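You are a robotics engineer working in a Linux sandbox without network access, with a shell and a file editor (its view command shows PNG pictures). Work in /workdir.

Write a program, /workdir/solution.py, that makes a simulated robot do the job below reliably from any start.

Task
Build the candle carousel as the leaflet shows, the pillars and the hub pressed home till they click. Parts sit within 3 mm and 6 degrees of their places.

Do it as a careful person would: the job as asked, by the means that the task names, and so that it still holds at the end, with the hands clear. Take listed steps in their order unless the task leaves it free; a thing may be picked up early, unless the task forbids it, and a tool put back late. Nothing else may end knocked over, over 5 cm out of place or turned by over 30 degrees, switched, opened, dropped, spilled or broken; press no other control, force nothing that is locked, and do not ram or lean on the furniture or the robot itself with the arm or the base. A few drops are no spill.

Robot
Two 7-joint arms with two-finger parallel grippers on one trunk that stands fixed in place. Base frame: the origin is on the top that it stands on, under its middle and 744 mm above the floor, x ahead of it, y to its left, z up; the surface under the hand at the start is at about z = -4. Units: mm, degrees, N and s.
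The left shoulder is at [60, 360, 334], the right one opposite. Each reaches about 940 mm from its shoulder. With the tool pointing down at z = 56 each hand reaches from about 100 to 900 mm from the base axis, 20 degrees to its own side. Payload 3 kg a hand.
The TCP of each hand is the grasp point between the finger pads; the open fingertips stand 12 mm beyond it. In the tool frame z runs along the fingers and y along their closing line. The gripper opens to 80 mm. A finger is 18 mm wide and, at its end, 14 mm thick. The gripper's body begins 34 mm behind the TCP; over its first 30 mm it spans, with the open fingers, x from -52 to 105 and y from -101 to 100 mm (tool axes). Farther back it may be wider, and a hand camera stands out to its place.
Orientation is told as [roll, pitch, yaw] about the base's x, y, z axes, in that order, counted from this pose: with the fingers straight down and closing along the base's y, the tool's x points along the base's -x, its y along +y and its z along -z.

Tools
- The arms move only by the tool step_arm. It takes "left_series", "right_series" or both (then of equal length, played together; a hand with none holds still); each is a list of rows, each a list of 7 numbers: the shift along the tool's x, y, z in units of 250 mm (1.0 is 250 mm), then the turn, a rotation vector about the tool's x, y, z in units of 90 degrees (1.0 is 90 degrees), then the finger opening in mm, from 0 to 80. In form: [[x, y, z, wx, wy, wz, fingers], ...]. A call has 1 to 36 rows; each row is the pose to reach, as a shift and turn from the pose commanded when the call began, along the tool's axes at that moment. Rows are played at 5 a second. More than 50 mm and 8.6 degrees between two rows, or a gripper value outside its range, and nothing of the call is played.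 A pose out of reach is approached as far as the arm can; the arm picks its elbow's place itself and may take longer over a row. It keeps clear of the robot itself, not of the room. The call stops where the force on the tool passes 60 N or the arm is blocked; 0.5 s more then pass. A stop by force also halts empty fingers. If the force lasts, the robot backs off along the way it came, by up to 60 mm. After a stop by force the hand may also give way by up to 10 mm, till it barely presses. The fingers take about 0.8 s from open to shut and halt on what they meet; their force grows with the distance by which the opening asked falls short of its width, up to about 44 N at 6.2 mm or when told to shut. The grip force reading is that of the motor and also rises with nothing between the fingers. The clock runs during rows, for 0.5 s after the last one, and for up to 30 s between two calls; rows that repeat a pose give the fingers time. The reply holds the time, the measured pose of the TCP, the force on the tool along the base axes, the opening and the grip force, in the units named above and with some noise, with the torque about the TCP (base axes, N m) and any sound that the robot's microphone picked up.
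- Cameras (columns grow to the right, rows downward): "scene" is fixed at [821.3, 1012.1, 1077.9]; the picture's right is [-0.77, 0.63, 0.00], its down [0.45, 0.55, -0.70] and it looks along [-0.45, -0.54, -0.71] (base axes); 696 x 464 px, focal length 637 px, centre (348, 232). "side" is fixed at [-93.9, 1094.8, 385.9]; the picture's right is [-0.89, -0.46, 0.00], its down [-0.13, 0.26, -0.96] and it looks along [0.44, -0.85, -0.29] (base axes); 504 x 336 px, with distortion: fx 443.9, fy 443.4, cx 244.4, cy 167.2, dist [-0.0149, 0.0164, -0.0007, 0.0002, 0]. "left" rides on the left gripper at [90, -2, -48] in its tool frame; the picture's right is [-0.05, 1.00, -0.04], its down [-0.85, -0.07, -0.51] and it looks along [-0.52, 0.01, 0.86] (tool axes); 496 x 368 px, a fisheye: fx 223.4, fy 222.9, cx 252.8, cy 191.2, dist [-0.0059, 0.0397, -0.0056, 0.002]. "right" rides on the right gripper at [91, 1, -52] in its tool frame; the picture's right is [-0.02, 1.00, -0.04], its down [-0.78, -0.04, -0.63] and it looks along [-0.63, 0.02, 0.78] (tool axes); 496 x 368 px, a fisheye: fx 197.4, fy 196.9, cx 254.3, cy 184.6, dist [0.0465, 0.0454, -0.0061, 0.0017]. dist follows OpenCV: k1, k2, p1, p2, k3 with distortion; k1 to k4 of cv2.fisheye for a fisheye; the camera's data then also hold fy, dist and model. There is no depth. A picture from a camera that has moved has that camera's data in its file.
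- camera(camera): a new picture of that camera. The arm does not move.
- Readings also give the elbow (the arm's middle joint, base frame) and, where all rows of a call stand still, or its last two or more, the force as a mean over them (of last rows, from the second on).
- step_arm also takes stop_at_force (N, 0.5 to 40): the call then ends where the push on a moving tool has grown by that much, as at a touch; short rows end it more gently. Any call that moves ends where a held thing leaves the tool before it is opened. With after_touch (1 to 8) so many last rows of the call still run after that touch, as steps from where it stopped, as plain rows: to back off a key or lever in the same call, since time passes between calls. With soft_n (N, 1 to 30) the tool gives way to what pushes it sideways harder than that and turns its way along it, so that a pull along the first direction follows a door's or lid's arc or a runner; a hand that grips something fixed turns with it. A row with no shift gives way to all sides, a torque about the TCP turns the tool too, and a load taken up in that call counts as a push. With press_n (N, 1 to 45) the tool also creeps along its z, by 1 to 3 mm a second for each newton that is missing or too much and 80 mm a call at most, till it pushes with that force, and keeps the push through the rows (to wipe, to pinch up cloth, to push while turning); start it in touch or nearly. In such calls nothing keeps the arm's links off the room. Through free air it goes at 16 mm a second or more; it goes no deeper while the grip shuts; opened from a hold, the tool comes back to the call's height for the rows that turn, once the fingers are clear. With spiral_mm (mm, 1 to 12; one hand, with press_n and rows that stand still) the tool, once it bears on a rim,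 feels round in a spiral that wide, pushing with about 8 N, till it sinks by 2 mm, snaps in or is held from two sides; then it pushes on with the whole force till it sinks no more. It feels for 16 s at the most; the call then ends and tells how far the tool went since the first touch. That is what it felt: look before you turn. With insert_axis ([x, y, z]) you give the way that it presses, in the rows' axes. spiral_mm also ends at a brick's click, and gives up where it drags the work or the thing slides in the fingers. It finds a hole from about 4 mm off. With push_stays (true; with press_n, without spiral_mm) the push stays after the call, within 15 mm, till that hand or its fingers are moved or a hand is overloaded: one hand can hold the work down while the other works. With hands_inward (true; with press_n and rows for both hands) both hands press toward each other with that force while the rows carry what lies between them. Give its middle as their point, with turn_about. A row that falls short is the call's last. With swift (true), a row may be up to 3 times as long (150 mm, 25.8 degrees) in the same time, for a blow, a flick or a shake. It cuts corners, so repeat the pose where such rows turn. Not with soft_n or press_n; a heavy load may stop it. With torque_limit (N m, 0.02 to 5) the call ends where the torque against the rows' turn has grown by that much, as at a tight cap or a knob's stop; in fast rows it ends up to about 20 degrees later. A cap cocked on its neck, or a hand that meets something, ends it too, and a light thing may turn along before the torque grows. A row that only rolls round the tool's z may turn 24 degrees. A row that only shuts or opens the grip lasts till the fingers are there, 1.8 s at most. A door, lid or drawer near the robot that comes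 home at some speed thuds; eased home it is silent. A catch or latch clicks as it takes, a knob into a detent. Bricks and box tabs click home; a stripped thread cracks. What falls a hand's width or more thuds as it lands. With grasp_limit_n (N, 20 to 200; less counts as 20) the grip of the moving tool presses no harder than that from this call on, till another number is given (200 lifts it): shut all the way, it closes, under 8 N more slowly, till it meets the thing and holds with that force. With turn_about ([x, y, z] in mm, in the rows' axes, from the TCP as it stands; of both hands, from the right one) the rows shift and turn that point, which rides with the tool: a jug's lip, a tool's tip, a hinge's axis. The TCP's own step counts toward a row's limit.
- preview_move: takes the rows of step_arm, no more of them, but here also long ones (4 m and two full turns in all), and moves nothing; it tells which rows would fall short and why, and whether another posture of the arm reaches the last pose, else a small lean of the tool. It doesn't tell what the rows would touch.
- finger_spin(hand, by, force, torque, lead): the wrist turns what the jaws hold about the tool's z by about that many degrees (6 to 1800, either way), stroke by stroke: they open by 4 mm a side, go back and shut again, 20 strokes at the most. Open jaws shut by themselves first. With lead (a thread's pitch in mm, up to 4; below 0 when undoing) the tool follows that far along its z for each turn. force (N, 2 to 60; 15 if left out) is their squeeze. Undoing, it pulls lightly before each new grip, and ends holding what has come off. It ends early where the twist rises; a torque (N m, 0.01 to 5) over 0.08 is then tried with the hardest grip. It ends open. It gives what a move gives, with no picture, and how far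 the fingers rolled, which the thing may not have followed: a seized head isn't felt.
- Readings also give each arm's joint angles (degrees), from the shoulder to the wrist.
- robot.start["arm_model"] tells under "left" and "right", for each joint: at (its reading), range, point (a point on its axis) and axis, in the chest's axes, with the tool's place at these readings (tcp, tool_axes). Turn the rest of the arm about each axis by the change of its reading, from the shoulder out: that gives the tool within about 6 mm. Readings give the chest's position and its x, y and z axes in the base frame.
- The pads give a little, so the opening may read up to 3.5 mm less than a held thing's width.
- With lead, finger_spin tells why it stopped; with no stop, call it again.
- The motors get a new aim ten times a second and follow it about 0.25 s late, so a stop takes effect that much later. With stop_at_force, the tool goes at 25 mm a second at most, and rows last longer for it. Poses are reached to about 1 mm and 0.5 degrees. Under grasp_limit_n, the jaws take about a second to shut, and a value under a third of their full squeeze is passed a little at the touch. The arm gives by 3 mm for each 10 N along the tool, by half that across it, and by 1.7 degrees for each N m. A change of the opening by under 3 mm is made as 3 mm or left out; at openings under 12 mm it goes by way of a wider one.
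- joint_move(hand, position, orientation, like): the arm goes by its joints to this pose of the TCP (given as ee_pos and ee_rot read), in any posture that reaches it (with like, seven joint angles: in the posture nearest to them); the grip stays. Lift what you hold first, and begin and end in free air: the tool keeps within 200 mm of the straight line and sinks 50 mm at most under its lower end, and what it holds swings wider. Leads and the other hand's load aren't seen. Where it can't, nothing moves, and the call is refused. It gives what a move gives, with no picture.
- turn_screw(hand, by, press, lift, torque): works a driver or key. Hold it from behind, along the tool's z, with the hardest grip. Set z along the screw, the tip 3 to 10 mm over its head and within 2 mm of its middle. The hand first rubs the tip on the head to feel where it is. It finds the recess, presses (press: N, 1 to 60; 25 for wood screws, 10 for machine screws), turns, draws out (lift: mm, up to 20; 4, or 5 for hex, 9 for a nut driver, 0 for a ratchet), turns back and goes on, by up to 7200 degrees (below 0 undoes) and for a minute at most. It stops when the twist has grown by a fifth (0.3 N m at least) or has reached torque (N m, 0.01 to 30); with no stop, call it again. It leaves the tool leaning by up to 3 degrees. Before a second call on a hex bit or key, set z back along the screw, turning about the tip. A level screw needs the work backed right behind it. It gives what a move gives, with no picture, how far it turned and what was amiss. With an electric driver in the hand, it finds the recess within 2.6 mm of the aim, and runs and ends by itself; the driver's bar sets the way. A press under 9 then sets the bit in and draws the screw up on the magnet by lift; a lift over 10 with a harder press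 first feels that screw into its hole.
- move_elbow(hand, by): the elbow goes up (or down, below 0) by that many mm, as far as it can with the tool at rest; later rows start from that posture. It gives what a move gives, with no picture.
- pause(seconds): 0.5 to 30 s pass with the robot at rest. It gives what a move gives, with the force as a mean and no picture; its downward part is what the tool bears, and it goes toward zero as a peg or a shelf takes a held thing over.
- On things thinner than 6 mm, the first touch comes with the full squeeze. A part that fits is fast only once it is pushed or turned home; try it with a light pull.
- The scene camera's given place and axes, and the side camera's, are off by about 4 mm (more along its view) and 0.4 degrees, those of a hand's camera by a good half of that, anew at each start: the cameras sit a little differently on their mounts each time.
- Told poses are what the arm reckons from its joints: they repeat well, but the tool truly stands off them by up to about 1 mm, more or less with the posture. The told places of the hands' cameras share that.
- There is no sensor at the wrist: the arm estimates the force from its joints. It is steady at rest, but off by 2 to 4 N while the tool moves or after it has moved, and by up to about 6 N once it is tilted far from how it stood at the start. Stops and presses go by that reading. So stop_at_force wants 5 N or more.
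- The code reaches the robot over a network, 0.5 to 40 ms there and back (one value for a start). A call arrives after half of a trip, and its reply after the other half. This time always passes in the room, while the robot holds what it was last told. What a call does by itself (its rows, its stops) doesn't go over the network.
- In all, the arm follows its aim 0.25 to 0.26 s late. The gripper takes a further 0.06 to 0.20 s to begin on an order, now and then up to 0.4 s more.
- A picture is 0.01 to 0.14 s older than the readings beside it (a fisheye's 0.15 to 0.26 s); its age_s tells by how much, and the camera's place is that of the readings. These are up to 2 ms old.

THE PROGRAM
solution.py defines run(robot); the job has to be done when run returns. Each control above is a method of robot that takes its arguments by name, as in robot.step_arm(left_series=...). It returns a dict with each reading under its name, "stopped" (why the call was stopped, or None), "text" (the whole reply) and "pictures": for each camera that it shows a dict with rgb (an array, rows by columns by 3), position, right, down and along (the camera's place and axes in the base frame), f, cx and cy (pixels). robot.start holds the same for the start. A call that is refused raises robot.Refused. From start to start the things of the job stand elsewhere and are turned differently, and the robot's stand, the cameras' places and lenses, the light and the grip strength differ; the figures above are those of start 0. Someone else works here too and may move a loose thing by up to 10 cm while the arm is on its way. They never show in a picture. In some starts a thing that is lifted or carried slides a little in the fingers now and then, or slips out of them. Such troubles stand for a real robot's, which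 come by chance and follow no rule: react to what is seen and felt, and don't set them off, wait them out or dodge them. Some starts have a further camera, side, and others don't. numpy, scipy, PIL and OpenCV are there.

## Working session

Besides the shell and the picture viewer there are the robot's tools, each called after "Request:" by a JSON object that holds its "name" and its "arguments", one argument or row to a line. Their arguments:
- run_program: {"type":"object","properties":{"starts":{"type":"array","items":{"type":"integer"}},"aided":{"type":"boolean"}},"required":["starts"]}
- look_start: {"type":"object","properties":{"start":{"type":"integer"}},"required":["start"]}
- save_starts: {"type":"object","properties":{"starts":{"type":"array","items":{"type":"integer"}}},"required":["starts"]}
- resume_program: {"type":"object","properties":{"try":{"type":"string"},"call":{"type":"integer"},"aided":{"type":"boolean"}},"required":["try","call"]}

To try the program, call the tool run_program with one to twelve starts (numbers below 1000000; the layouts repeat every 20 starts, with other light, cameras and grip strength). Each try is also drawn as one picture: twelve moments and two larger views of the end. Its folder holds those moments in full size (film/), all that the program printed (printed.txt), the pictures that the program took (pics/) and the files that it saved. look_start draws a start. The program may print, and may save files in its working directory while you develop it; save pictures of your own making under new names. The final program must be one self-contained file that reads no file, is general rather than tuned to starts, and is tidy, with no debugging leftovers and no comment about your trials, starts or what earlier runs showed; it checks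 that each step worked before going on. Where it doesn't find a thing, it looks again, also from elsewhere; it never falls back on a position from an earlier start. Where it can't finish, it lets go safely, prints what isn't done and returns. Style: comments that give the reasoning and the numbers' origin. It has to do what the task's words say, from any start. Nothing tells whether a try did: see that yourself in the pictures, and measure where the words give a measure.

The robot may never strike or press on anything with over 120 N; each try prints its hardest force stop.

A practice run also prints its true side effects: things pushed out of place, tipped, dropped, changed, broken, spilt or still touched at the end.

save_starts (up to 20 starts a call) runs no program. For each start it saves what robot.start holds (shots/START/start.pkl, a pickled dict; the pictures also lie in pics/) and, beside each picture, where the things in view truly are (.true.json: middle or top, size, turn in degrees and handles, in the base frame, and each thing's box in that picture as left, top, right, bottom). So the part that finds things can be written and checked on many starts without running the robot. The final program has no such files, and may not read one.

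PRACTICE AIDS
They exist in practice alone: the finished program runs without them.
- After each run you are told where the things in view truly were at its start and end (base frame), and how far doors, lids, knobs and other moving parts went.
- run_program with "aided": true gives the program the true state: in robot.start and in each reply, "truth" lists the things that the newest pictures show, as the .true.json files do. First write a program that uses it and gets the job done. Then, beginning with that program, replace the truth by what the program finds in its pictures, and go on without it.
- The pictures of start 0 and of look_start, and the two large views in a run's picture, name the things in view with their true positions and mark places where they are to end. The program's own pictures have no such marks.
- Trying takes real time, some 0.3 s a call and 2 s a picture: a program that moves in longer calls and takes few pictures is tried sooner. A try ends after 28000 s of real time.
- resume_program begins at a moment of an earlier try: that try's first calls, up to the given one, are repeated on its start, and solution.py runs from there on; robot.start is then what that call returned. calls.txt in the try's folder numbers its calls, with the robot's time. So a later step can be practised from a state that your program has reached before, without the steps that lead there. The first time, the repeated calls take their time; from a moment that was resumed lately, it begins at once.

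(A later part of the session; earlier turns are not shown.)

```bash
cd /workdir; cp -r src /tmp/src_044; cd dev; python3 - <<'E'
from ed import *
sub('a_head','from functools','from copy import copy\nfrom functools')
sub('h_arm','product((0, 180, 90, -90), (15, 35))]:','product((0, 180, 90, -90, 45, -45), (15, 35))]:')
sub('h_arm','''    def room(self, tool, balls):''','''    def laden(self, shape, local):
        """A stand-in for this arm, for working out its ways before it has taken a part."""
        twin = copy(self)
        twin.riders = lambda tool: [*self.riders(tool), (shape, tool @ local)]
        return twin

    def room(self, tool, balls):''')
span('h_arm','    def climb(self):','    def travel(','''    def climb(self):
        """Backs out of a tight spot step by step, each toward the most room; tells whether the hand has moved.

        Upward and along the fingers it may leave the elbow to the robot; sideways it goes only in an easy posture.
        """
        def merit(way):
            room = np.min([self.rooms(shifted(self.pose, far * way), balls) for far in (13, 27, 40)], axis=0)
            joints = self.chain.solve(shifted(self.pose, 40 * way), self.joints)
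            easy = self.chain.is_easy(joints) and self.link_gap(joints, balls) > min(0, self.link_gap(self.joints, balls))
            if (room < needed).any() or not (easy or any(way is other for other in ways[:2])):
                return -np.inf
            return room.sum() + 20 * way[2] + (easy and 40 + 40 * self.can_leave(joints, balls))

        balls, start = self.surroundings(), self.pose
        needed = np.minimum(3, self.rooms(start, balls) - 4)
        for _ in range(8):
            ways = [UP, -self.pose[:3, 2], *(unit(polar(1, angle, 0.2)) for angle in range(0, 360, 45))]
            if self.can_leave(self.joints, balls) or merit(way := max(ways, key=merit)) == -np.inf:
                break
            self.move(shifted(self.pose, 40 * way), 100)
        return norm((self.pose - start)[:3, 3]) > 10

''')
sub('i_plan','''        return np.maximum(excess, 0) @ (0.2, 0.3, 2, 0.1, 0.3)
''','''        trapped = isinstance(self.subject, Thing) and not self.arm.laden(
            self.subject.shape, inverse(self.grasp)).can_leave(self.posture, self.balls)
        return np.maximum(excess, 0) @ (0.2, 0.3, 2, 0.1, 0.3) + 12 * trapped
''')
span('i_plan','def plan_rescue(','def plan_rest(','''def pinches(thing):
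    """Grasps across any limb of a lying part, with a level closing line, as {width: {key: grasp}}."""
    found, skin = {}, thing.skin
    spots = apply(thing.pose, [thing.shape.middle, *(point for point, _ in thing.shape.core)])
    spots = spots[np.unique(np.round(spots / 12), axis=0, return_index=True)[1]]
    for index, yaw, tilt in product(range(len(spots)), range(0, 360, 15), (0, 20, 40, 55)):
        tool = pose(spots[index], tool_axes(yaw, tilt))
        x, y, z = apply(inverse(tool), skin).T
        ends = [y[(np.abs(x - half) < 6) & (np.abs(z) < 12) & (np.abs(y) < 40)] for half in (-5, 5)]
        # The pads must lie about flat on it, or they would turn it or squeeze it out.
        if min(map(len, ends)) > 1 and abs(ends[0].max() - ends[1].max()) + abs(ends[0].min() - ends[1].min()) < 5:
            low, high = min(map(min, ends)), max(map(max, ends))
            grasp = inverse(thing.pose) @ tool @ pose((0, (low + high) / 2, 0))
            found.setdefault(round(high - low), {})[index, yaw, tilt] = grasp
    return {width: grasps for width, grasps in found.items() if 4 < width < 66}


def plan_rescue(world, arms, thing):
    """A pick of a fallen part by its foot; else, to move it to where there is room, wherever the fingers get at it."""
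    best = NO_MOVE
    for grip, arm in product(FOOT_GRIPS[thing.kind], arms):
        picks = plan_picks(world, arm, [thing], grip, ground_grasps(grip, world.scale, thing.pose))
        best = cheapest([Move(stand.cost + grip.tilts.index(tilt) / 3, stand, None, grip)
                         for (_, tilt, _), stand in picks], best)
    moves = []
    for (width, grasps), arm in product(pinches(thing).items() if best.cost > 40 else (), arms):
        grip = Grip(None, width / world.scale, width + 14, ())
        moves += [Move(40 + stand.cost + tilt / 10 + norm(stand.tool[:3, 3] - thing.middle) / 10, stand, None, grip)
                  for (_, _, tilt), stand in plan_picks(world, arm, [thing], grip, grasps)]
    return cheapest(moves, best)


''')
sub('i_plan','''# tilts: of the hand against the part's axis, the best first. turns: about that axis. rolls: of the closing line toward it.
Grip = namedtuple("Grip", "point width opening tilts turns rolls", defaults=(range(0, 360, 6), (0,)))''','''# tilts: of the hand against the part's axis, the best first. turns: about that axis.
Grip = namedtuple("Grip", "point width opening tilts turns", defaults=[range(0, 360, 6)])''')
span('i_plan','def grasp_of(','def plan_picks(','''def grasp_of(grip, scale, turned, tilt):
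    return pose(vec(*grip.point) * scale, tool_axes(turned, tilt))


''')
sub('i_plan','product(grip.turns, grip.tilts, grip.rolls)}','product(grip.turns, grip.tilts)}')
sub('i_plan','''for (_, tilt, _), stand in picks], best)''','''for (_, tilt), stand in picks], best)''')
sub('g_world','for slope in (-2, -1, 1, 2)]','for slope in (-3.5, -2, -1, 1, 2, 3.5)]')
sub('k_build','''            return likeliest(fit(nudged(taken, vec(0, 0, 0, 0, 0, rolled), about), (1, 0.7, 0.4, 0.7, 1.5, spin))
                             for rolled in ((0, -12, 12) if thing.kind in THREADED else (0,)))
''','''            sags = (0, -3, 3, -6, 6) if thing.kind == "vane" else (0,)  # under the weight of its blade
            return likeliest(fit(nudged(taken, vec(0, 0, 0, 0, sag, rolled), about), (1, 0.7, 0.4, 0.7, 1.5, spin))
                             for sag in sags for rolled in ((0, -12, 12) if thing.kind in THREADED else (0,)))
''')
sub('k_build','''        if seat.height_of(thing) > 2.5:  # or it is home, and has slid in the fingers
            self.sight_held(arm.look(), doubted=True)
''','''        if seat.height_of(thing) > 2.5:  # it is wedged, or it is home and has slid in the fingers
            self.sight_held(arm.look(), doubted=True)
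            self.rock(seat, over)
''')
sub('k_build','''        if thing.kind in CLICKING:
            self.flaws.append(f"a {thing.kind} was pressed with {HARDEST_PRESS} N, but no click was heard")
''','''        if thing.kind in CLICKING and not arm.heard & CLICKS:
            self.flaws.append(f"a {thing.kind} was pressed with {HARDEST_PRESS} N, but no click was heard")

    def rock(self, seat, over):
        """Leans a wedged part to each side in turn and pushes on; pulled out, it would lift what it sticks in."""
        arm, thing = self.arm, self.arm.held
        for lean in ((0, 0), (0, 2.5), (0, -2.5), (2, 0), (-2, 0), (0, 0)):
            height = seat.height_of(thing)
            if not 2 < height < min(seat.depth - 3, 20) or arm.heard & CLICKS:
                return
            leaning = over(height + 1) @ pose(axes=turn((*lean, 0))) @ inverse(thing.local)
            arm.line(leaning, 12)
            arm.feel(shifted(leaning, -UP * (height + 2.5)), 12)
            if thing.kind in TIGHT or seat.height_of(thing) > 1.5:
                self.press(arm, seat)
''')
sub('k_build','''        if left:
            self.flaws.append''','''        if any(hub.seat and lean_of(hub.pose) > 3.5 for hub in self.world.all("hub")):  # the crown holds it to 1 degree
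            self.flaws.append("the spindle leans, as if it had left its bearing")
        if left:
            self.flaws.append''')
E
grep -n "source.grip\|\.point" ../src/*.py; sed -n 56,135p hooks.py
```

```text
../src/c_kin.py:8:        self.points = apply(chest, model["point"])
../src/c_kin.py:12:        self.shoulder = self.points[0]
../src/c_kin.py:19:            points[i], axes[i] = R @ self.points[i] + t, R @ self.axes[i]
../src/c_kin.py:21:            t = points[i] - R @ self.points[i]
../src/d_solid.py:61:            self.core += [(0.4 * mesh.points.mean(0) + 0.6 * corner, paint) for corner in mesh.points[::3]]
../src/d_solid.py:66:                        self.edges.append(mesh.points[np.delete(mesh.simplices[face], k)])
../src/f_vision.py:156:        self.points = apply(offset, local[keep])
../src/f_vision.py:162:        chosen = np.unique(np.linspace(0, len(self.points) - 1, min(count, len(self.points))).astype(int))
../src/f_vision.py:165:        sides = self.points[chosen] + vec(-reach, reach)[:, None, None] * self.outward[chosen]
../src/f_vision.py:173:        pixels = self.view.pixels(apply(T, self.points))
../src/f_vision.py:174:        self.normal = unit(self.view.pixels(apply(T, self.points + self.outward)) - pixels)
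../src/f_vision.py:194:        return ((self.view.pixels(apply(T, self.points)) - self.edges) * self.normal).sum(1)
../src/f_vision.py:257:            lines = [line for line in lines if len(line.points)]
../src/f_vision.py:261:                distance = norm(apply(T, line.points.mean(0)) - line.view.eye)
../src/f_vision.py:295:        lines = [line for line in (Outline(view, shape, T, others) for view in views) if len(line.points)]
../src/f_vision.py:309:    keep = dark & (np.abs(line.points[:, 1]) > np.abs(line.points[dark, 1]).min() + 1.5)
../src/f_vision.py:310:    line.points, line.outward, line.paint = line.points[keep], line.outward[keep], line.paint[keep]
../src/g_world.py:254:        if len(line.points) < max(15, 0.4 * line.whole):
../src/g_world.py:292:            view = max(views, key=lambda view: sum(len(line.points) for line in seen.lines if line.view is view))
../src/i_plan.py:150:    return pose(vec(*grip.point) * scale, tool_axes(turned, tilt))
../src/i_plan.py:297:        grasp = pose((vec(x, 0, 0) + RACK_GRIP.point) * world.scale, tool_axes(yaw))
../src/k_build.py:122:            if not (things[0].seat or (things[0].parent and self.source.grip is SIDE_GRIP)):
../src/k_build.py:153:        if not any(self.source.grip is grip for grip in FOOT_GRIPS[thing.kind]):
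    finally:
        S=S or Sighting.last; keep('held '+th.kind,S); L=inverse(view.tool)@S.pose; M=L@inverse(T)
        D('  held' if len(S.views)<2 else '!! side',th.kind,f'agr {S.agreement:.2f} n {S.count} tcp',M[:3,3].round(1),'rot',turn_of(M[:3,:3]).round(1),'foot',(L-T)[:3,3].round(1),'w',arm.width,TR(th))
@wrapm(Arm,'feel')
def _(old,s,goal,*a,**k):
    F=s.force; r=old(s,goal,*a,**k); D('  feel','miss',(s.pose-goal)[:3,3].round(1),'dF',(s.force-F).round(1)); return r
for nm in ('pick','place'):
    @wrapm(Builder,nm)
    def _(old,s,stand,*grip,nm=nm):
        a=stand.arm; D(nm.upper(),(a.held or stand.subject).kind,a.name,stand.tool[:3,3].round(),f'yaw {wrap(bearing(stand.tool[:3,1])-90):.0f} tilt {np.degrees(np.arcsin(stand.tool[2,0])):.0f} cost {stand.cost:.1f} q',stand.posture.round(),f'cpu {time.process_time():.0f}')
        r=old(s,stand,*grip)
        if nm=='pick': D('  width',a.width,'exp',round(grip[0].width*s.world.scale,1))
        return r
@wrapm(Builder,'press')
def _(old,s,arm,*a):
    z=arm.pose[2,3]; n=len(REC.log); T=arm.pose
    try: return old(s,arm,*a)
    finally: D('  press',[(round(float(o[arm.name+'_ee_pos'][2]-z),1),round(o[arm.name+'_wrist_force'][2])) for _,_,o in REC.log[n-1:] if arm.name+'_ee_pos' in o],(arm.pose-T)[:3,3].round(1),arm.force)
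@wrapm(Lookout,'adopt')
def _(old,s,T,size):
    old(s,T,size); D('  adopt',P(T),'scale',round(s.world.scale,4),[(inverse(a.camera.told)@a.camera.mount)[:3,3].round(1) for a in s.arms],TR(s.world.the('base')))
@wrapm(World,'search')
def _(old,s,kind,*a,**k):
    t=time.process_time(); r=old(s,kind,*a,**k); D('  search',kind,k,[(P(S.pose),round(float(S.agreement),2)) if s.surveyed else S.pose[:3,3].round().tolist() for S in r],f'{time.process_time()-t:.1f}s'); return r
@wrapm(World,'rack_has_risen')
def _(old,s,thing,*a):
    r=old(s,thing,*a); D('  rack',thing.kind,np.round(getattr(s,'ratio',0),2)); return r
class Pk(pickle.Pickler):
    def persistent_id(s,o):
        if isinstance(o,Rec): return 'REC'
        if isinstance(o,type) and globals().get(o.__name__) is o and o.__module__==Thing.__module__: return o.__name__
class Un(pickle.Unpickler):
    def persistent_load(s,k):
        if k=='Source': Source.__new__.__defaults__=(None,)
        return globals()[k]
def snap(b):
    for a in b.arms: a._hands.clear()
    f=io.BytesIO(); Pk(f).dump(b); return zlib.compress(f.getvalue())
class Stop(BaseException): pass
@wrapm(Builder,'slide_tray')
def _(old,s,path,back):
    SNAPS[REC.n]=snap(s); D('SLIDE',P(s.world.the('tray').pose),[(T-s.world.the('tray').pose)[:2,3].round() for T in path]); return old(s,path,back)
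@wrapm(Builder,'free_vanes')
def _(old,s,seats):
    SNAPS[REC.n]=snap(s)
    if seats[0].kind==STOP_AT: raise Stop()
    return old(s,seats)
@wrapm(Builder,'__init__')
def _(old,s,robot):
    global BUILDER
    BUILDER=s
    if not RESUME: return old(s,robot)
    s.__dict__=Un(io.BytesIO(zlib.decompress(base64.b64decode(RESUME[1])))).load().__dict__; Lookout.survey=lambda s:None
    upgrade(s)
def upgrade(s):
    w=s.world
    for o,d in [(s,dict(tray_way_back=None)),(w,dict(failures=[]))]+[(a,dict(known_width=a.width,barred=np.zeros((0,4)))) for a in s.arms]+[(t.shape,dict(scale=1)) for t in w.things]:
        for k,v in d.items(): o.__dict__.setdefault(k,v)
    w.resize(w.scale)
    if s.source:
        for g in [SIDE_GRIP,*sum(FOOT_GRIPS.values(),[])]:
            if repr(g)==repr(s.source.grip): s.source=s.source._replace(grip=g)
    if not w.all('tray'):
        v=min((t for t in w.all('vane') if t.parent is None),key=lambda t:t.pose[0,3]); yaw=bearing(v.pose[:3,0])+90
        w.things.append(Thing('tray',w.shapes['tray'],upright(vec(*v.pose[:2,3],w.table)+polar(125*w.scale,yaw),yaw)))
real_run=run
def run(robot):
    global REC
    REC=Rec(robot,RESUME[0] if RESUME else 0)
    try: real_run(REC); D('RETURNED')
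    except Stop: D('STOPPED')
    except Exception: builtins.print(traceback.format_exc()[-1200:])
    if not os.environ.get('REPLAY'):
        pickle.dump(REC.log,open('log.pkl','wb')); pickle.dump(SNAPS,open('snaps.pkl','wb')); builtins.print(' '*3000)
```

```bash
cd /workdir/dev; python3 - <<'E'
from ed import *
sub('k_build','''        for lean in ((0, 0), (0, 2.5), (0, -2.5), (2, 0), (-2, 0), (0, 0)):
''','''        for lean in [(0, 0)] if thing.kind in TIGHT else [(0, 0), (0, 2.5), (0, -2.5), (2, 0), (-2, 0), (0, 0)]:
''')
sub('/workdir/dev/hooks.py',"        return globals()[k]\n","        if k=='Grip': return type('G5',(Grip,),{'__new__':lambda c,*a:Grip(*a[:5])})\n        return globals()[k]\n")
E
python3 t60.py 2>&1 | head -8 | cut -c1-250
cat > t62.py <<'E'
import sys,time
from snapl import load
G,b=load('044_start7',603); globals().update({k:v for k,v in G.items() if k not in('print','__name__','run')})
np.set_printoptions(precision=1,suppress=True,linewidth=200)
th=b.world.the('crown'); print(P(th.pose),th.lost); t=time.time(); pp=pinches(th); print({k:len(v) for k,v in pp.items()},time.time()-t)
m=plan_rescue(b.world,b.arms,th); print(m.cost,time.time()-t)
if m.pick: print(m.pick.tool,m.grip,m.pick.cost,m.pick.strain,m.pick.posture,m.pick.arm.name)
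E
python3 t62.py
```

```text
[77, 94, 113, 128, 147, 166, 171, 173, 175, 177, 179, 181, 183, 185, 187, 189, 191]
[-164.  -99. -164.    6. -164.  -33. -209.] [164.  99. 164. 174. 164. 179. 119.] [ 60.  360.  333.9] [ 44.3  20.1   0.3 164.7 133.8  74.1  -3.9] [216.1  28.   61.6]
[ 6.2 30. ] 50.866850321693605
[216.1  28.  101.6] [ 44.9   9.1   1.2 168.6 133.5  69.    1.7] True [16.7 30. ] 66.41000000330249
     5 [222.9 228.7 443.9  70. ] [ 60.  360.  333.9 100. ] 66.41000000330249
[216.1  28.  141.6] [ 45.7  -2.6   2.2 171.6 132.6  63.2   8.5] False [16.1 30. ] 50.926421777729445
     1 [208.7 195.2 291.9  75. ] [ 60.  360.  333.9 100. ] 50.926421777729445
Traceback (most recent call last):
[447.2 -27.9  43.7] lean 141.3 yaw 127.6 False
{24: 21, 30: 14, 37: 4, 49: 15, 22: 37, 23: 37, 41: 9, 56: 4, 60: 5, 61: 6, 19: 7, 20: 6, 21: 17, 33: 8, 65: 1, 29: 3, 28: 1, 27: 4, 39: 4, 40: 2, 42: 5, 54: 11, 59: 1, 26: 5, 25: 16, 36: 7, 57: 1, 55: 3, 44: 1, 58: 2, 34: 1, 32: 3, 45: 1, 38: 1, 31: 1, 53: 3, 48: 1, 64: 2} 0.06776762008666992
inf 1.134242057800293
```

```bash
cd /workdir/dev; cat >> t62.py <<'E'
w=b.world; print('table',w.table,'base',w.the('base').pose[:3,3],[apply(th.pose,polar(74*w.scale,a,4)) for a in (90,210,330)],'leaflet',w.the('leaflet').pose[:3,3])
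print([t.pose[:3,3] for t in w.all('pillar')+w.all('candle')])
rows=[]
arm=b.arms[1]
for wd,gs in pp.items():
    hand=arm.hand(wd+14)
    for k,g in gs.items():
        T=th.pose@g; sunk=th.skin[:,2].min()+1-apply(T,hand.skin)[:,2].min(); T=shifted(T,UP*max(sunk,0))
        body=apply(T,hand.skin[hand.skin[:,2]<-30])[:,2].min()-w.table-RACK_TOP
        gaps={t.kind:0 for t in w.resting([th])}; gaps={k_:min(arm.gap(hand,T,w.obstacles([u for u in w.things if u is not t])) for t in w.all(k_)) for k_ in ('pillar','candle','base','leaflet','disc','spindle')}
        own=th.shape.clearance(hand,inverse(th.pose)@T)
        rows.append((min(body,own,*gaps.values()),wd,k,T[:3,3],round(body),round(own),{a:round(v) for a,v in gaps.items()}))
for r in sorted(rows,key=lambda r:-r[0])[:10]: print(*r)
E
python3 t62.py | tail -12; rm -f ../v/a.png; python3 pics.py 044_start7:565,568,606,609 2>&1 | tail -2
```

```text
table -0.8460701437779992 base [395.7 -69.6  -0.3] [array([503.9,  -5.4,   9. ]), array([451.3, -86.1,  82.7]), array([384.6,   0.4,  30.1])] leaflet [ 549.4 -109.9    1.6]
[array([ 371.5, -135.3,   22.4]), array([350.9, -15.8,  22.4]), array([464.7, -57.7,  22.4]), array([321.1, -82.5,  21.3]), array([421.9,   1.5,  21.3]), array([ 444.2, -127.7,   21.3])]
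1.2957073103321193 22 (12, 15, 0) [503.8  -5.6  12. ] 18 7 {'pillar': 11, 'candle': 7, 'base': 17, 'leaflet': 8, 'disc': 1, 'spindle': 19}
-0.6524406029366219 24 (7, 300, 40) [451.8 -85.9  82.5] 57 5 {'pillar': -1, 'candle': 7, 'base': 30, 'leaflet': 21, 'disc': 8, 'spindle': 22}
-2.2460738982681647 24 (7, 300, 55) [451.8 -85.9  82.5] 40 5 {'pillar': -2, 'candle': 0, 'base': 30, 'leaflet': 15, 'disc': 8, 'spindle': 22}
-2.4367151669458984 23 (12, 30, 0) [503.8  -5.6  12. ] 18 -1 {'pillar': 6, 'candle': 25, 'base': 22, 'leaflet': -2, 'disc': 1, 'spindle': 9}
-3.6913988239714968 25 (7, 315, 20) [452.4 -85.1  82.5] 81 3 {'pillar': -4, 'candle': 7, 'base': 30, 'leaflet': 30, 'disc': 12, 'spindle': 14}
-3.6913988239714968 25 (7, 315, 40) [452.4 -85.1  82.5] 57 4 {'pillar': -4, 'candle': 1, 'base': 30, 'leaflet': 23, 'disc': 14, 'spindle': 14}
-5.63926095953811 19 (11, 15, 20) [494.3  -9.1  18.9] 17 4 {'pillar': 18, 'candle': 8, 'base': 4, 'leaflet': -6, 'disc': 29, 'spindle': 22}
-5.646275796989414 55 (6, 45, 40) [437.  -25.3  36. ] 11 -4 {'pillar': -6, 'candle': -4, 'base': -2, 'leaflet': 10, 'disc': 13, 'spindle': 18}
-6.937443422275955 54 (6, 60, 55) [434.9 -27.8  36. ] -7 -4 {'pillar': -6, 'candle': -5, 'base': -4, 'leaflet': 5, 'disc': 8, 'spindle': 30}
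-7.334355575155627 23 (7, 105, 0) [451.2 -86.3  82.5] 88 6 {'pillar': -7, 'candle': 23, 'base': 30, 'leaflet': 30, 'disc': 8, 'spindle': -3}
       ~^^^^^^^^
KeyError: 565
```

View /workdir/v/a.png

```text
The path /workdir/v/a.png does not exist. Please provide a valid path.
```

```bash
cd /workdir/dev; python3 - <<'E'
from ed import *
sub('i_plan','range(0, 360, 15), (0, 20, 40, 55)):','range(0, 360, 6), (0, 10, -10, 20, 30, 42, 55)):')
sub('i_plan','stand.cost + tilt / 10 +','stand.cost + abs(tilt) / 10 +')
E
python3 t62.py | head -9 | cut -c1-200; cd ..; python3 dev/build.py resume=044_start49:147 stop=toadstool
```

```text
[447.2 -27.9  43.7] lean 141.3 yaw 127.6 False
{24: 88, 25: 83, 30: 59, 31: 14, 36: 28, 37: 27, 43: 8, 49: 61, 50: 13, 26: 21, 22: 155, 23: 124, 21: 100, 42: 13, 48: 9, 56: 10, 58: 5, 59: 10, 62: 2, 60: 5, 64: 7, 61: 29, 19: 30, 18: 12, 34: 23, 41
inf 2.6394386291503906
table -0.8460701437779992 base [395.7 -69.6  -0.3] [array([503.9,  -5.4,   9. ]), array([451.3, -86.1,  82.7]), array([384.6,   0.4,  30.1])] leaflet [ 549.4 -109.9    1.6]
[array([ 371.5, -135.3,   22.4]), array([350.9, -15.8,  22.4]), array([464.7, -57.7,  22.4]), array([321.1, -82.5,  21.3]), array([421.9,   1.5,  21.3]), array([ 444.2, -127.7,   21.3])]
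4.542033918088169 21 (11, 18, 10) [493.8  -8.2  18.9] 22 5 {'pillar': 17, 'candle': 10, 'base': 7, 'leaflet': 6, 'disc': 15, 'spindle': 14}
3.8959534353403455 19 (11, 24, 10) [494.1  -9.8  18.9] 22 4 {'pillar': 12, 'candle': 18, 'base': 9, 'leaflet': 4, 'disc': 14, 'spindle': 12}
1.5588311101926653 19 (11, 30, 10) [494.1 -10.4  18.9] 22 4 {'pillar': 7, 'candle': 25, 'base': 10, 'leaflet': 2, 'disc': 13, 'spindle': 12}
1.3140756746215487 22 (12, 12, 0) [503.8  -5.6  12. ] 18 7 {'pillar': 11, 'candle': 3, 'base': 15, 'leaflet': 8, 'disc': 1, 'spindle': 23}
2553 lines
```

Request:
{"name": "resume_program", "arguments": {
  "try": "044_start49",
  "call": 147,
  "aided": true
}}

```text
start 49: the program ran to its end; ended at 262 s after 51 calls; force stops 0; side effects: the hand isn't clear of cc spindle; picture: runs/045_start49/film.png
truly, at the start (base frame, mm): carousel base middle [339.0, -43.0, 13.0], turned -60.0 degrees; spindle middle [474.0, 172.0, 95.0], turned -91.0 degrees; carousel disc middle [284.0, 208.0, 12.0], turned -82.0 degrees; fir tree middle [271.0, 367.0, 25.0], turned -176.0 degrees; toadstool middle [321.0, 306.0, 18.0], turned -83.0 degrees; wooden bell middle [256.0, 294.0, 19.0], turned -165.0 degrees; three-armed crown middle [420.0, -312.0, 18.0], turned -16.0 degrees; vane middle [262.0, -435.0, 19.0], turned -97.0 degrees; vane middle [308.0, -440.0, 19.0], turned -97.0 degrees; vane middle [354.0, -446.0, 19.0], turned -97.0 degrees; vane middle [400.0, -451.0, 19.0], turned -97.0 degrees; vane middle [446.0, -457.0, 19.0], turned -97.0 degrees; vane middle [492.0, -463.0, 19.0], turned -97.0 degrees; small red candle middle [386.0, 309.0, 30.0], turned 173.0 degrees; small red candle middle [385.0, 265.0, 30.0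], turned 119.0 degrees; small red candle middle [404.0, 217.0, 30.0], turned -32.0 degrees
truly, at the end (base frame, mm): carousel base middle [274.0, -10.0, 13.0], turned -62.0 degrees; spindle middle [276.0, -11.0, 111.0], turned -131.0 degrees; carousel disc middle [275.0, -10.0, 55.0], turned -61.0 degrees; fir tree middle [271.0, 367.0, 25.0], turned -176.0 degrees; toadstool middle [321.0, 306.0, 18.0], turned -83.0 degrees; wooden bell middle [256.0, 294.0, 19.0], turned -165.0 degrees; three-armed crown middle [420.0, -312.0, 18.0], turned -16.0 degrees; vane middle [262.0, -435.0, 19.0], turned -97.0 degrees; vane middle [308.0, -440.0, 19.0], turned -97.0 degrees; vane middle [354.0, -446.0, 19.0], turned -97.0 degrees; vane middle [400.0, -451.0, 19.0], turned -97.0 degrees; vane middle [446.0, -457.0, 19.0], turned -97.0 degrees; vane middle [492.0, -463.0, 19.0], turned -97.0 degrees; small red candle middle [386.0, 309.0, 30.0], turned 173.0 degrees; small red candle middle [385.0, 265.0, 30.0], turned 119.0 degrees; small red candle middle [404.0, 217.0, 30.0], turned -32.0 degrees
```

```bash
cd /workdir; bash dev/pp.sh 045_start49 147 200 170 | grep -v sight; cd dev; cat >> t62.py <<'E'
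for arm in b.arms:
  for wd in (21,19):
    for k,s in plan_picks(w,arm,[th],Grip(None,wd/w.scale,wd+14,()),pp[wd]):
        print(arm.name,k,s.cost,s.posture,[ (j,arm.link_gap(j,s.balls)) for j in arm.chain.postures(s.tool)],s.rise)
        for z in (20,40,60,80,100,140,180): print('   ',z,round(arm.gap(arm.hand(wd+14),shifted(s.tool,UP*z),s.balls)),end='')
        print()
E
python3 t62.py | tail -8 | cut -c1-220
```

```text
[147 0s] PICK disc right [215. 26. 54.] yaw 64 tilt 71 cost 16.7 q [ 67. 44. 0. 97. 3. 109. 2.] cpu 1
[154 213s] feel miss [-0. -0.1 0.5] dF [ 0.8 -0.4 -1. ]
[162 219s] width 15.5 exp 15.8
[162 219s] PLACE disc right [274. -9. 65.] yaw 64 tilt 71 cost 17.0 q [ 61. 28. -0. 99. -4. 125. -3.] cpu 2
[166 224s] held disc agr 0.87 n 335 tcp [-0.2 -0.2 -0.4] rot [ 0.1 -0. -0.1] foot [-0.2 -0.2 -0.4] w 15.5 |  [-0.3 -0.9 0.4] foot 238.0 tilt 0 yaw -62.0
[180 238s] held disc agr 0.86 n 343 tcp [ 0.1 0. -0.1] rot [ 0.2 -0. -0.1] foot [ 0.1 0. -0.1] w 15.5 |  [ 0.2 -1.3 1. ] foot 219.0 tilt 1 yaw -62.0
[185 245s] feel miss [ 0.7 0.6 -0. ] dF [-1.4 1.1 -0.5]
[186 246s] feel miss [-0.3 -0.5 0.3] dF [ 0.3 -1.5 1.3]
[187 252s] feel miss [0.1 0.9 0.1] dF [0.1 0.6 0.3]
[193 258s] feel miss [ 0.1 -0. 1. ] dF [-0.7 1.8 4.8]
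[198 262s] check disc agr 0.96 n 273 in seat [ 0. -0.8 -0.2] lean 1.1 yaw -119.4 |  [ 1. -1. -0.2] foot 38.0 tilt 1 yaw -61.0
[198 262s] STOPPED
 
1.5588311101926653 19 (11, 30, 10) [494.1 -10.4  18.9] 22 4 {'pillar': 7, 'candle': 25, 'base': 10, 'leaflet': 2, 'disc': 13, 'spindle': 12}
1.3140756746215487 22 (12, 12, 0) [503.8  -5.6  12. ] 18 7 {'pillar': 11, 'candle': 3, 'base': 15, 'leaflet': 8, 'disc': 1, 'spindle': 23}
1.1716868903370568 23 (12, 24, 0) [503.8  -5.6  12. ] 18 4 {'pillar': 11, 'candle': 18, 'base': 21, 'leaflet': 3, 'disc': 1, 'spindle': 9}
1.1199714222880175 22 (12, 18, 0) [503.8  -5.6  12. ] 18 7 {'pillar': 11, 'candle': 10, 'base': 19, 'leaflet': 9, 'disc': 1, 'spindle': 13}
-0.4777035314212412 24 (7, 300, 42) [451.8 -85.9  82.5] 55 5 {'pillar': 0, 'candle': 6, 'base': 30, 'leaflet': 19, 'disc': 7, 'spindle': 22}
-0.4889013727141009 23 (7, 294, 55) [451.2 -86.3  82.5] 40 6 {'pillar': 0, 'candle': 0, 'base': 30, 'leaflet': 16, 'disc': 7, 'spindle': 18}
-0.7398279315563059 23 (12, 24, 10) [503.8  -5.6  13. ] 16 7 {'pillar': 11, 'candle': 18, 'base': 21, 'leaflet': -1, 'disc': 13, 'spindle': 18}
-0.7426494491727027 22 (12, 12, 10) [503.8  -5.6  13. ] 16 6 {'pillar': 22, 'candle': 3, 'base': 15, 'leaflet': -1, 'disc': 13, 'spindle': 26}
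```

```bash
cd /workdir; cat > dev/x_tilt.py <<'E'

_n=[0]
@wrapm(Builder,'insert')
def _(old,s,seat,over,threaded):
    th=s.arm.held
    if th.kind=='vane':
        e=[(0,4,0),(0,-4,0),(3,0,0),(0,5,0),(0,-5,0),(-3,0,0)][_n[0]%6]; _n[0]+=1; D('!! INJECT',e); th.local=th.local@pose(axes=turn(e))
    return old(s,seat,over,threaded)
E
python3 dev/build.py resume=044_start39:696 extra=dev/x_tilt.py
```

```text
2561 lines
```

Request:
{"name": "resume_program", "arguments": {
  "try": "044_start39",
  "call": 696,
  "aided": true
}}

```text
start 39: the program ran to its end; ended at 1255 s after 357 calls; force stops 0; side effects: none; picture: runs/046_start39/film.png
truly, at the start (base frame, mm): carousel base middle [334.0, 26.0, 18.0], turned -101.0 degrees; spindle middle [515.0, 238.0, 106.0], turned -97.0 degrees; carousel disc middle [293.0, 279.0, 18.0], turned -22.0 degrees; fir tree middle [377.0, 405.0, 31.0], turned 164.0 degrees; toadstool middle [277.0, 374.0, 24.0], turned 114.0 degrees; wooden bell middle [283.0, 484.0, 25.0], turned -125.0 degrees; three-armed crown middle [375.0, -170.0, 15.0], turned -88.0 degrees; vane middle [213.0, -406.0, 25.0], turned -90.0 degrees; vane middle [262.0, -406.0, 25.0], turned -90.0 degrees; vane middle [311.0, -406.0, 25.0], turned -90.0 degrees; vane middle [360.0, -405.0, 25.0], turned -90.0 degrees; vane middle [408.0, -405.0, 25.0], turned -90.0 degrees; vane middle [457.0, -405.0, 25.0], turned -90.0 degrees; small red candle middle [438.0, 386.0, 37.0], turned -97.0 degrees; small red candle middle [432.0, 339.0, 37.0], turned -153.0 degrees; small red candle middle [426.0, 293.0, 37.0], turned -17.0 degrees
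truly, at the end (base frame, mm): carousel base middle [335.0, 26.0, 18.0], turned -102.0 degrees; spindle middle [335.0, 27.0, 123.0], turned -137.0 degrees; carousel disc middle [334.0, 26.0, 63.0], turned 12.0 degrees; fir tree middle [342.0, -7.0, 83.0], turned 33.0 degrees; toadstool middle [360.0, 49.0, 76.0], turned 114.0 degrees; wooden bell middle [302.0, 38.0, 77.0], turned -16.0 degrees; three-armed crown middle [323.0, 13.0, 192.0], turned -132.0 degrees; vane middle [275.0, 7.0, 251.0], turned -160.0 degrees; vane middle [383.0, -13.0, 251.0], turned -40.0 degrees; vane middle [394.0, 49.0, 250.0], turned 20.0 degrees; vane middle [286.0, 69.0, 250.0], turned 140.0 degrees; vane middle [323.0, -34.0, 251.0], turned -100.0 degrees; vane middle [346.0, 90.0, 250.0], turned 80.0 degrees; small red candle middle [387.0, 84.0, 53.0], turned 130.0 degrees; small red candle middle [258.0, 42.0, 53.0], turned 170.0 degrees; small red candle middle [360.0, -49.0, 53.0], turned 18.0 degrees
```

```bash
cd /workdir; bash dev/pp.sh 046_start39 696 1300 150 | grep -v "sight crown\|sight vane\|rack\|width\|PICK\|PLACE" | grep -v "sight hub.*n 1[0-9][0-9][0-9]"
```

```text
[704 855s] feel miss [0.8 0.4 0.2] dF [0.6 1.2 1.8]
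[719 870s] held vane agr 0.97 n 126 tcp [-0.8 -0.3 -0.1] rot [-0.4 -0.2 1.1] foot [-0.9 0.3 -0. ] w 11.0 |  [-0.8 -1.5 -0.7] foot 276.0 tilt 1 yaw 78.
[733 881s] held vane agr 0.94 n 113 tcp [0.7 0.1 0.1] rot [ 0.2 2.8 -0.6] foot [ 2.3 -0.2 -0.8] w 11.0 |  [ 0.2 -1. -1.9] foot 255.0 tilt 3 yaw 80.0
[733 881s] !! INJECT (0, 4, 0)
[740 890s] feel miss [0.3 0.2 2.9] dF [-2. 2.5 9.7]
[744 893s] sight hub agr 0.80 n 590 d [0.5 0.5 0.2] rot [ 1.1 -1.2 -0.5] in seat [ 1.4 0.4 -0.3] lean 0.9 yaw 0.1 
[744 893s] check vane agr 0.94 n 141 in seat [1. 0.3 0.2] lean 2.9 yaw 0.1 |  [-0.3 0.1 -0.3] foot 232.0 tilt 2 yaw 79.0
[751 902s] feel miss [ 0. 0.6 -0.1] dF [-2.5 0.5 -1.1]
[772 926s] !! side vane agr 0.91 n 249 tcp [0. 0.4 2.6] rot [-0.1 -6.4 0.4] foot [-3.5 0.3 0.5] w 11.0 |  [ 0.9 -1.3 -0.8] foot 264.0 tilt 7 yaw -101.
[783 937s] held vane agr 0.87 n 185 tcp [ 0.1 -0.1 -0.1] rot [-0.4 -0.3 -0. ] foot [-0. 0.1 -0.2] w 11.0 |  [ 0.5 -0.9 -1.1] foot 258.0 tilt 1 yaw -10
[783 937s] !! INJECT (0, -4, 0)
[789 944s] feel miss [-0.1 -0.1 10.9] dF [-0.7 -1.9 -0.6]
[793 947s] press [(0.0, 1), (-0.2, 7), (-0.4, 13), (-0.4, 17), (-0.2, 1)] [ 0.3 0.2 -0.2] [ 2.2 -3.3 0.7]
[799 955s] !! side vane agr 0.87 n 221 tcp [2. 0.1 1.5] rot [-0.1 -4. -0.1] foot [-0.3 0.2 -0. ] w 11.0 |  [ 0.4 -0.7 -0.1] foot 235.0 tilt 4 yaw -101
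[802 960s] feel miss [0.2 0.7 2. ] dF [ 0. -0.7 6.4]
[806 963s] sight hub agr 0.73 n 562 d [-0.1 -0.4 -0.8] rot [-0.1 0.5 -0.4] in seat [ 0.1 -0.1 -0.7] lean 1.5 yaw -0.4 
[806 963s] check vane agr 0.75 n 155 in seat [ 0.2 -0. 0.4] lean 1.7 yaw 0.1 |  [ 0.7 -0.4 1.1] foot 231.0 tilt 2 yaw -101.0
[806 963s] SLIDE [ 335.8 -361.8 -2.4] lean 0.0 yaw -0.2 [array([ 48., -100.]), array([ 120., -100.])]
[811 970s] sight tray agr 0.92 n 520 d [-1.7 -0.1 -0. ] rot [ 0. 0. -0.] 
[813 973s] feel miss [ 0.3 -0.1 -0.3] dF [0.9 1.6 2.6]
[815 974s] sight tray agr 0.83 n 1212 d [-0.7 -0.2 -0. ] rot [0. 0. 0.1] 
[821 983s] feel miss [-0.5 -0.2 -0.2] dF [-0.7 1.2 0.1]
[822 987s] feel miss [-0. 0.1 0.7] dF [-0.6 -1.3 -1.5]
[826 990s] sight tray agr 0.89 n 479 d [0.9 0.3 0. ] rot [-0. -0. 0.] 
[832 998s] feel miss [ 0.5 -0.3 -0.5] dF [-2.6 -0.2 -1.3]
```

```bash
cd /workdir; cat dev/pp.sh; grep -E "INJECT|press|!!|check vane|held vane" runs/046_start39/printed.txt | tail -28 | cut -c1-150
```

```text
#!/bin/bash
# pp.sh RUN from to [width] : the main lines
grep -v "sight base\|>> step_arm stopped in row.*force" /workdir/runs/$1/printed.txt | awk -F'[][ ]' -v a=${2:-0} -v b=${3:-9999} '!/^\[/ || ($2>=a && $2<=b)' | sed 's/  */ /g; s/true mid-mine//' | cut -c1-${4:-170} | head -50
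[772 926s] !! side vane agr 0.91 n 249 tcp [0.  0.4 2.6] rot [-0.1 -6.4  0.4] foot [-3.5  0.3  0.5] w 11.0 | true mid-mine [ 0.9 -1.3 -0.8] foot 264.0
[783 937s]   held vane agr 0.87 n 185 tcp [ 0.1 -0.1 -0.1] rot [-0.4 -0.3 -0. ] foot [-0.   0.1 -0.2] w 11.0 | true mid-mine [ 0.5 -0.9 -1.1] foot 258
[783 937s] !! INJECT (0, -4, 0)
[793 947s]   press [(0.0, 1), (-0.2, 7), (-0.4, 13), (-0.4, 17), (-0.2, 1)] [ 0.3  0.2 -0.2] [ 2.2 -3.3  0.7]
[799 955s] !! side vane agr 0.87 n 221 tcp [2.  0.1 1.5] rot [-0.1 -4.  -0.1] foot [-0.3  0.2 -0. ] w 11.0 | true mid-mine [ 0.4 -0.7 -0.1] foot 235.0
[806 963s]   check vane agr 0.75 n 155 in seat [ 0.2 -0.   0.4] lean 1.7 yaw 0.1 | true mid-mine [ 0.7 -0.4  1.1] foot 231.0 tilt 2 yaw -101.0
[847 1014s]   held vane agr 0.95 n 121 tcp [-0.9  0.6 -0. ] rot [-0.3 -0.6 -0.3] foot [-1.3  0.7  0.1] w 11.0 | true mid-mine [ 1.6 -0.5 -1.3] foot 27
[858 1024s]   held vane agr 0.93 n 137 tcp [ 0.2 -0.  -0.1] rot [-0.1  0.1  0.1] foot [ 0.3  0.  -0.1] w 11.0 | true mid-mine [ 0.7 -1.1 -0.8] foot 26
[858 1024s] !! INJECT (3, 0, 0)
[869 1037s]   press [(0.0, 0), (-0.2, 5), (-1.7, 10), (-3.8, 12), (-8.3, 8), (-8.3, 13), (-8.5, 18), (-8.1, 1)] [ 0.6  0.1 -8.1] [1.  1.2 0.6]
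[873 1040s]   check vane agr 0.93 n 142 in seat [ 0.2 -0.2 -0.2] lean 2.1 yaw 0.2 | true mid-mine [ 0.4 -0.7 -2.1] foot 232.0 tilt 2 yaw 139.0
[895 1065s]   held vane agr 0.94 n 103 tcp [-0.5 -0.2  0.1] rot [-0.   3.9  0.1] foot [ 1.8 -0.2 -1.2] w 11.0 | true mid-mine [ 0.2 -0.5 -1.8] foot 27
[908 1080s]   held vane agr 0.85 n 106 tcp [ 1.1 -0.2 -0. ] rot [-0.3 -0.1  0.1] foot [ 1.1 -0.  -0. ] w 11.0 | true mid-mine [ 1.3  0.  -2. ] foot 25
[908 1080s] !! INJECT (0, 5, 0)
[919 1094s]   press [(0.0, -1), (-0.3, 3), (-1.3, 7), (-5.4, 5), (-9.0, 6), (-11.3, 7), (-12.5, 13), (-12.3, 2)] [  0.5  -0.2 -12.3] [ 3.4 -0.5  1.6]
[923 1097s]   check vane agr 0.94 n 135 in seat [ 0.6 -0.1 -0.2] lean 1.5 yaw -0.1 | true mid-mine [-0.   0.1 -0.2] foot 232.0 tilt 2 yaw 19.0
[943 1120s]   held vane agr 0.96 n 113 tcp [-0.8 -0.4  0. ] rot [-0.4  0.   0.8] foot [-0.7  0.1 -0. ] w 11.0 | true mid-mine [-0.3  0.8 -1.7] foot 27
[957 1134s]   held vane agr 0.91 n 116 tcp [ 0.4 -0.2 -0.1] rot [-0.1  0.4  0.3] foot [ 0.6 -0.1 -0.3] w 11.0 | true mid-mine [ 0.6  0.2 -1.9] foot 26
[957 1134s] !! INJECT (0, -5, 0)
[967 1146s]   press [(0.0, 0), (-0.3, 5), (-0.3, 10), (-1.0, 16), (-0.9, 0)] [ 0.2  1.  -0.9] [ 2.5 -2.4  0. ]
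[973 1154s] !! side vane agr 0.88 n 178 tcp [-3.4  0.3  2. ] rot [ 0.3  4.1 -0.5] foot [-1.1 -0.   0.6] w 11.0 | true mid-mine [ 0.1  0.5 -1.2] foot 2
[980 1163s]   check vane agr 0.91 n 119 in seat [ 0.2  0.1 -0.3] lean 2.1 yaw 0.1 | true mid-mine [ 0.6 -0.4 -1. ] foot 232.0 tilt 2 yaw -40.0
[1003 1191s]   held vane agr 0.87 n 133 tcp [-1.1  0.1 -0.2] rot [-0.4 -0.3 -0.1] foot [-1.3  0.4 -0.1] w 11.0 | true mid-mine [ 0.4  0.1 -1. ] foot 2
[1017 1205s]   held vane agr 0.95 n 146 tcp [0.3 0.  0.1] rot [ 0.1 -0.2 -0.1] foot [ 0.2 -0.   0.1] w 11.0 | true mid-mine [ 0.6  0.2 -1.7] foot 261.
[1017 1205s] !! INJECT (-3, 0, 0)
[1027 1218s]   press [(0.0, -1), (-0.8, 4), (-2.5, 9), (-2.6, 14), (-2.3, 2)] [-0.2 -0.3 -2.3] [ 2.  -3.4  1.6]
[1031 1221s]   check vane agr 0.92 n 108 in seat [ 0.1 -0.  -0.1] lean 2.1 yaw 0.1 | true mid-mine [ 1.   0.1 -1. ] foot 232.0 tilt 1 yaw -160.0
[1053 1255s] !! The carousel is built.
```

```bash
cd /workdir; python3 dev/build.py; cd dev; (OMP_NUM_THREADS=1 timeout 500 python3 kinsim.py 140 146 & OMP_NUM_THREADS=1 timeout 500 python3 kinsim.py 146 152; wait) 2>&1 | cut -c1-250
```

```text
2553 lines
ok 6
ok 6
```

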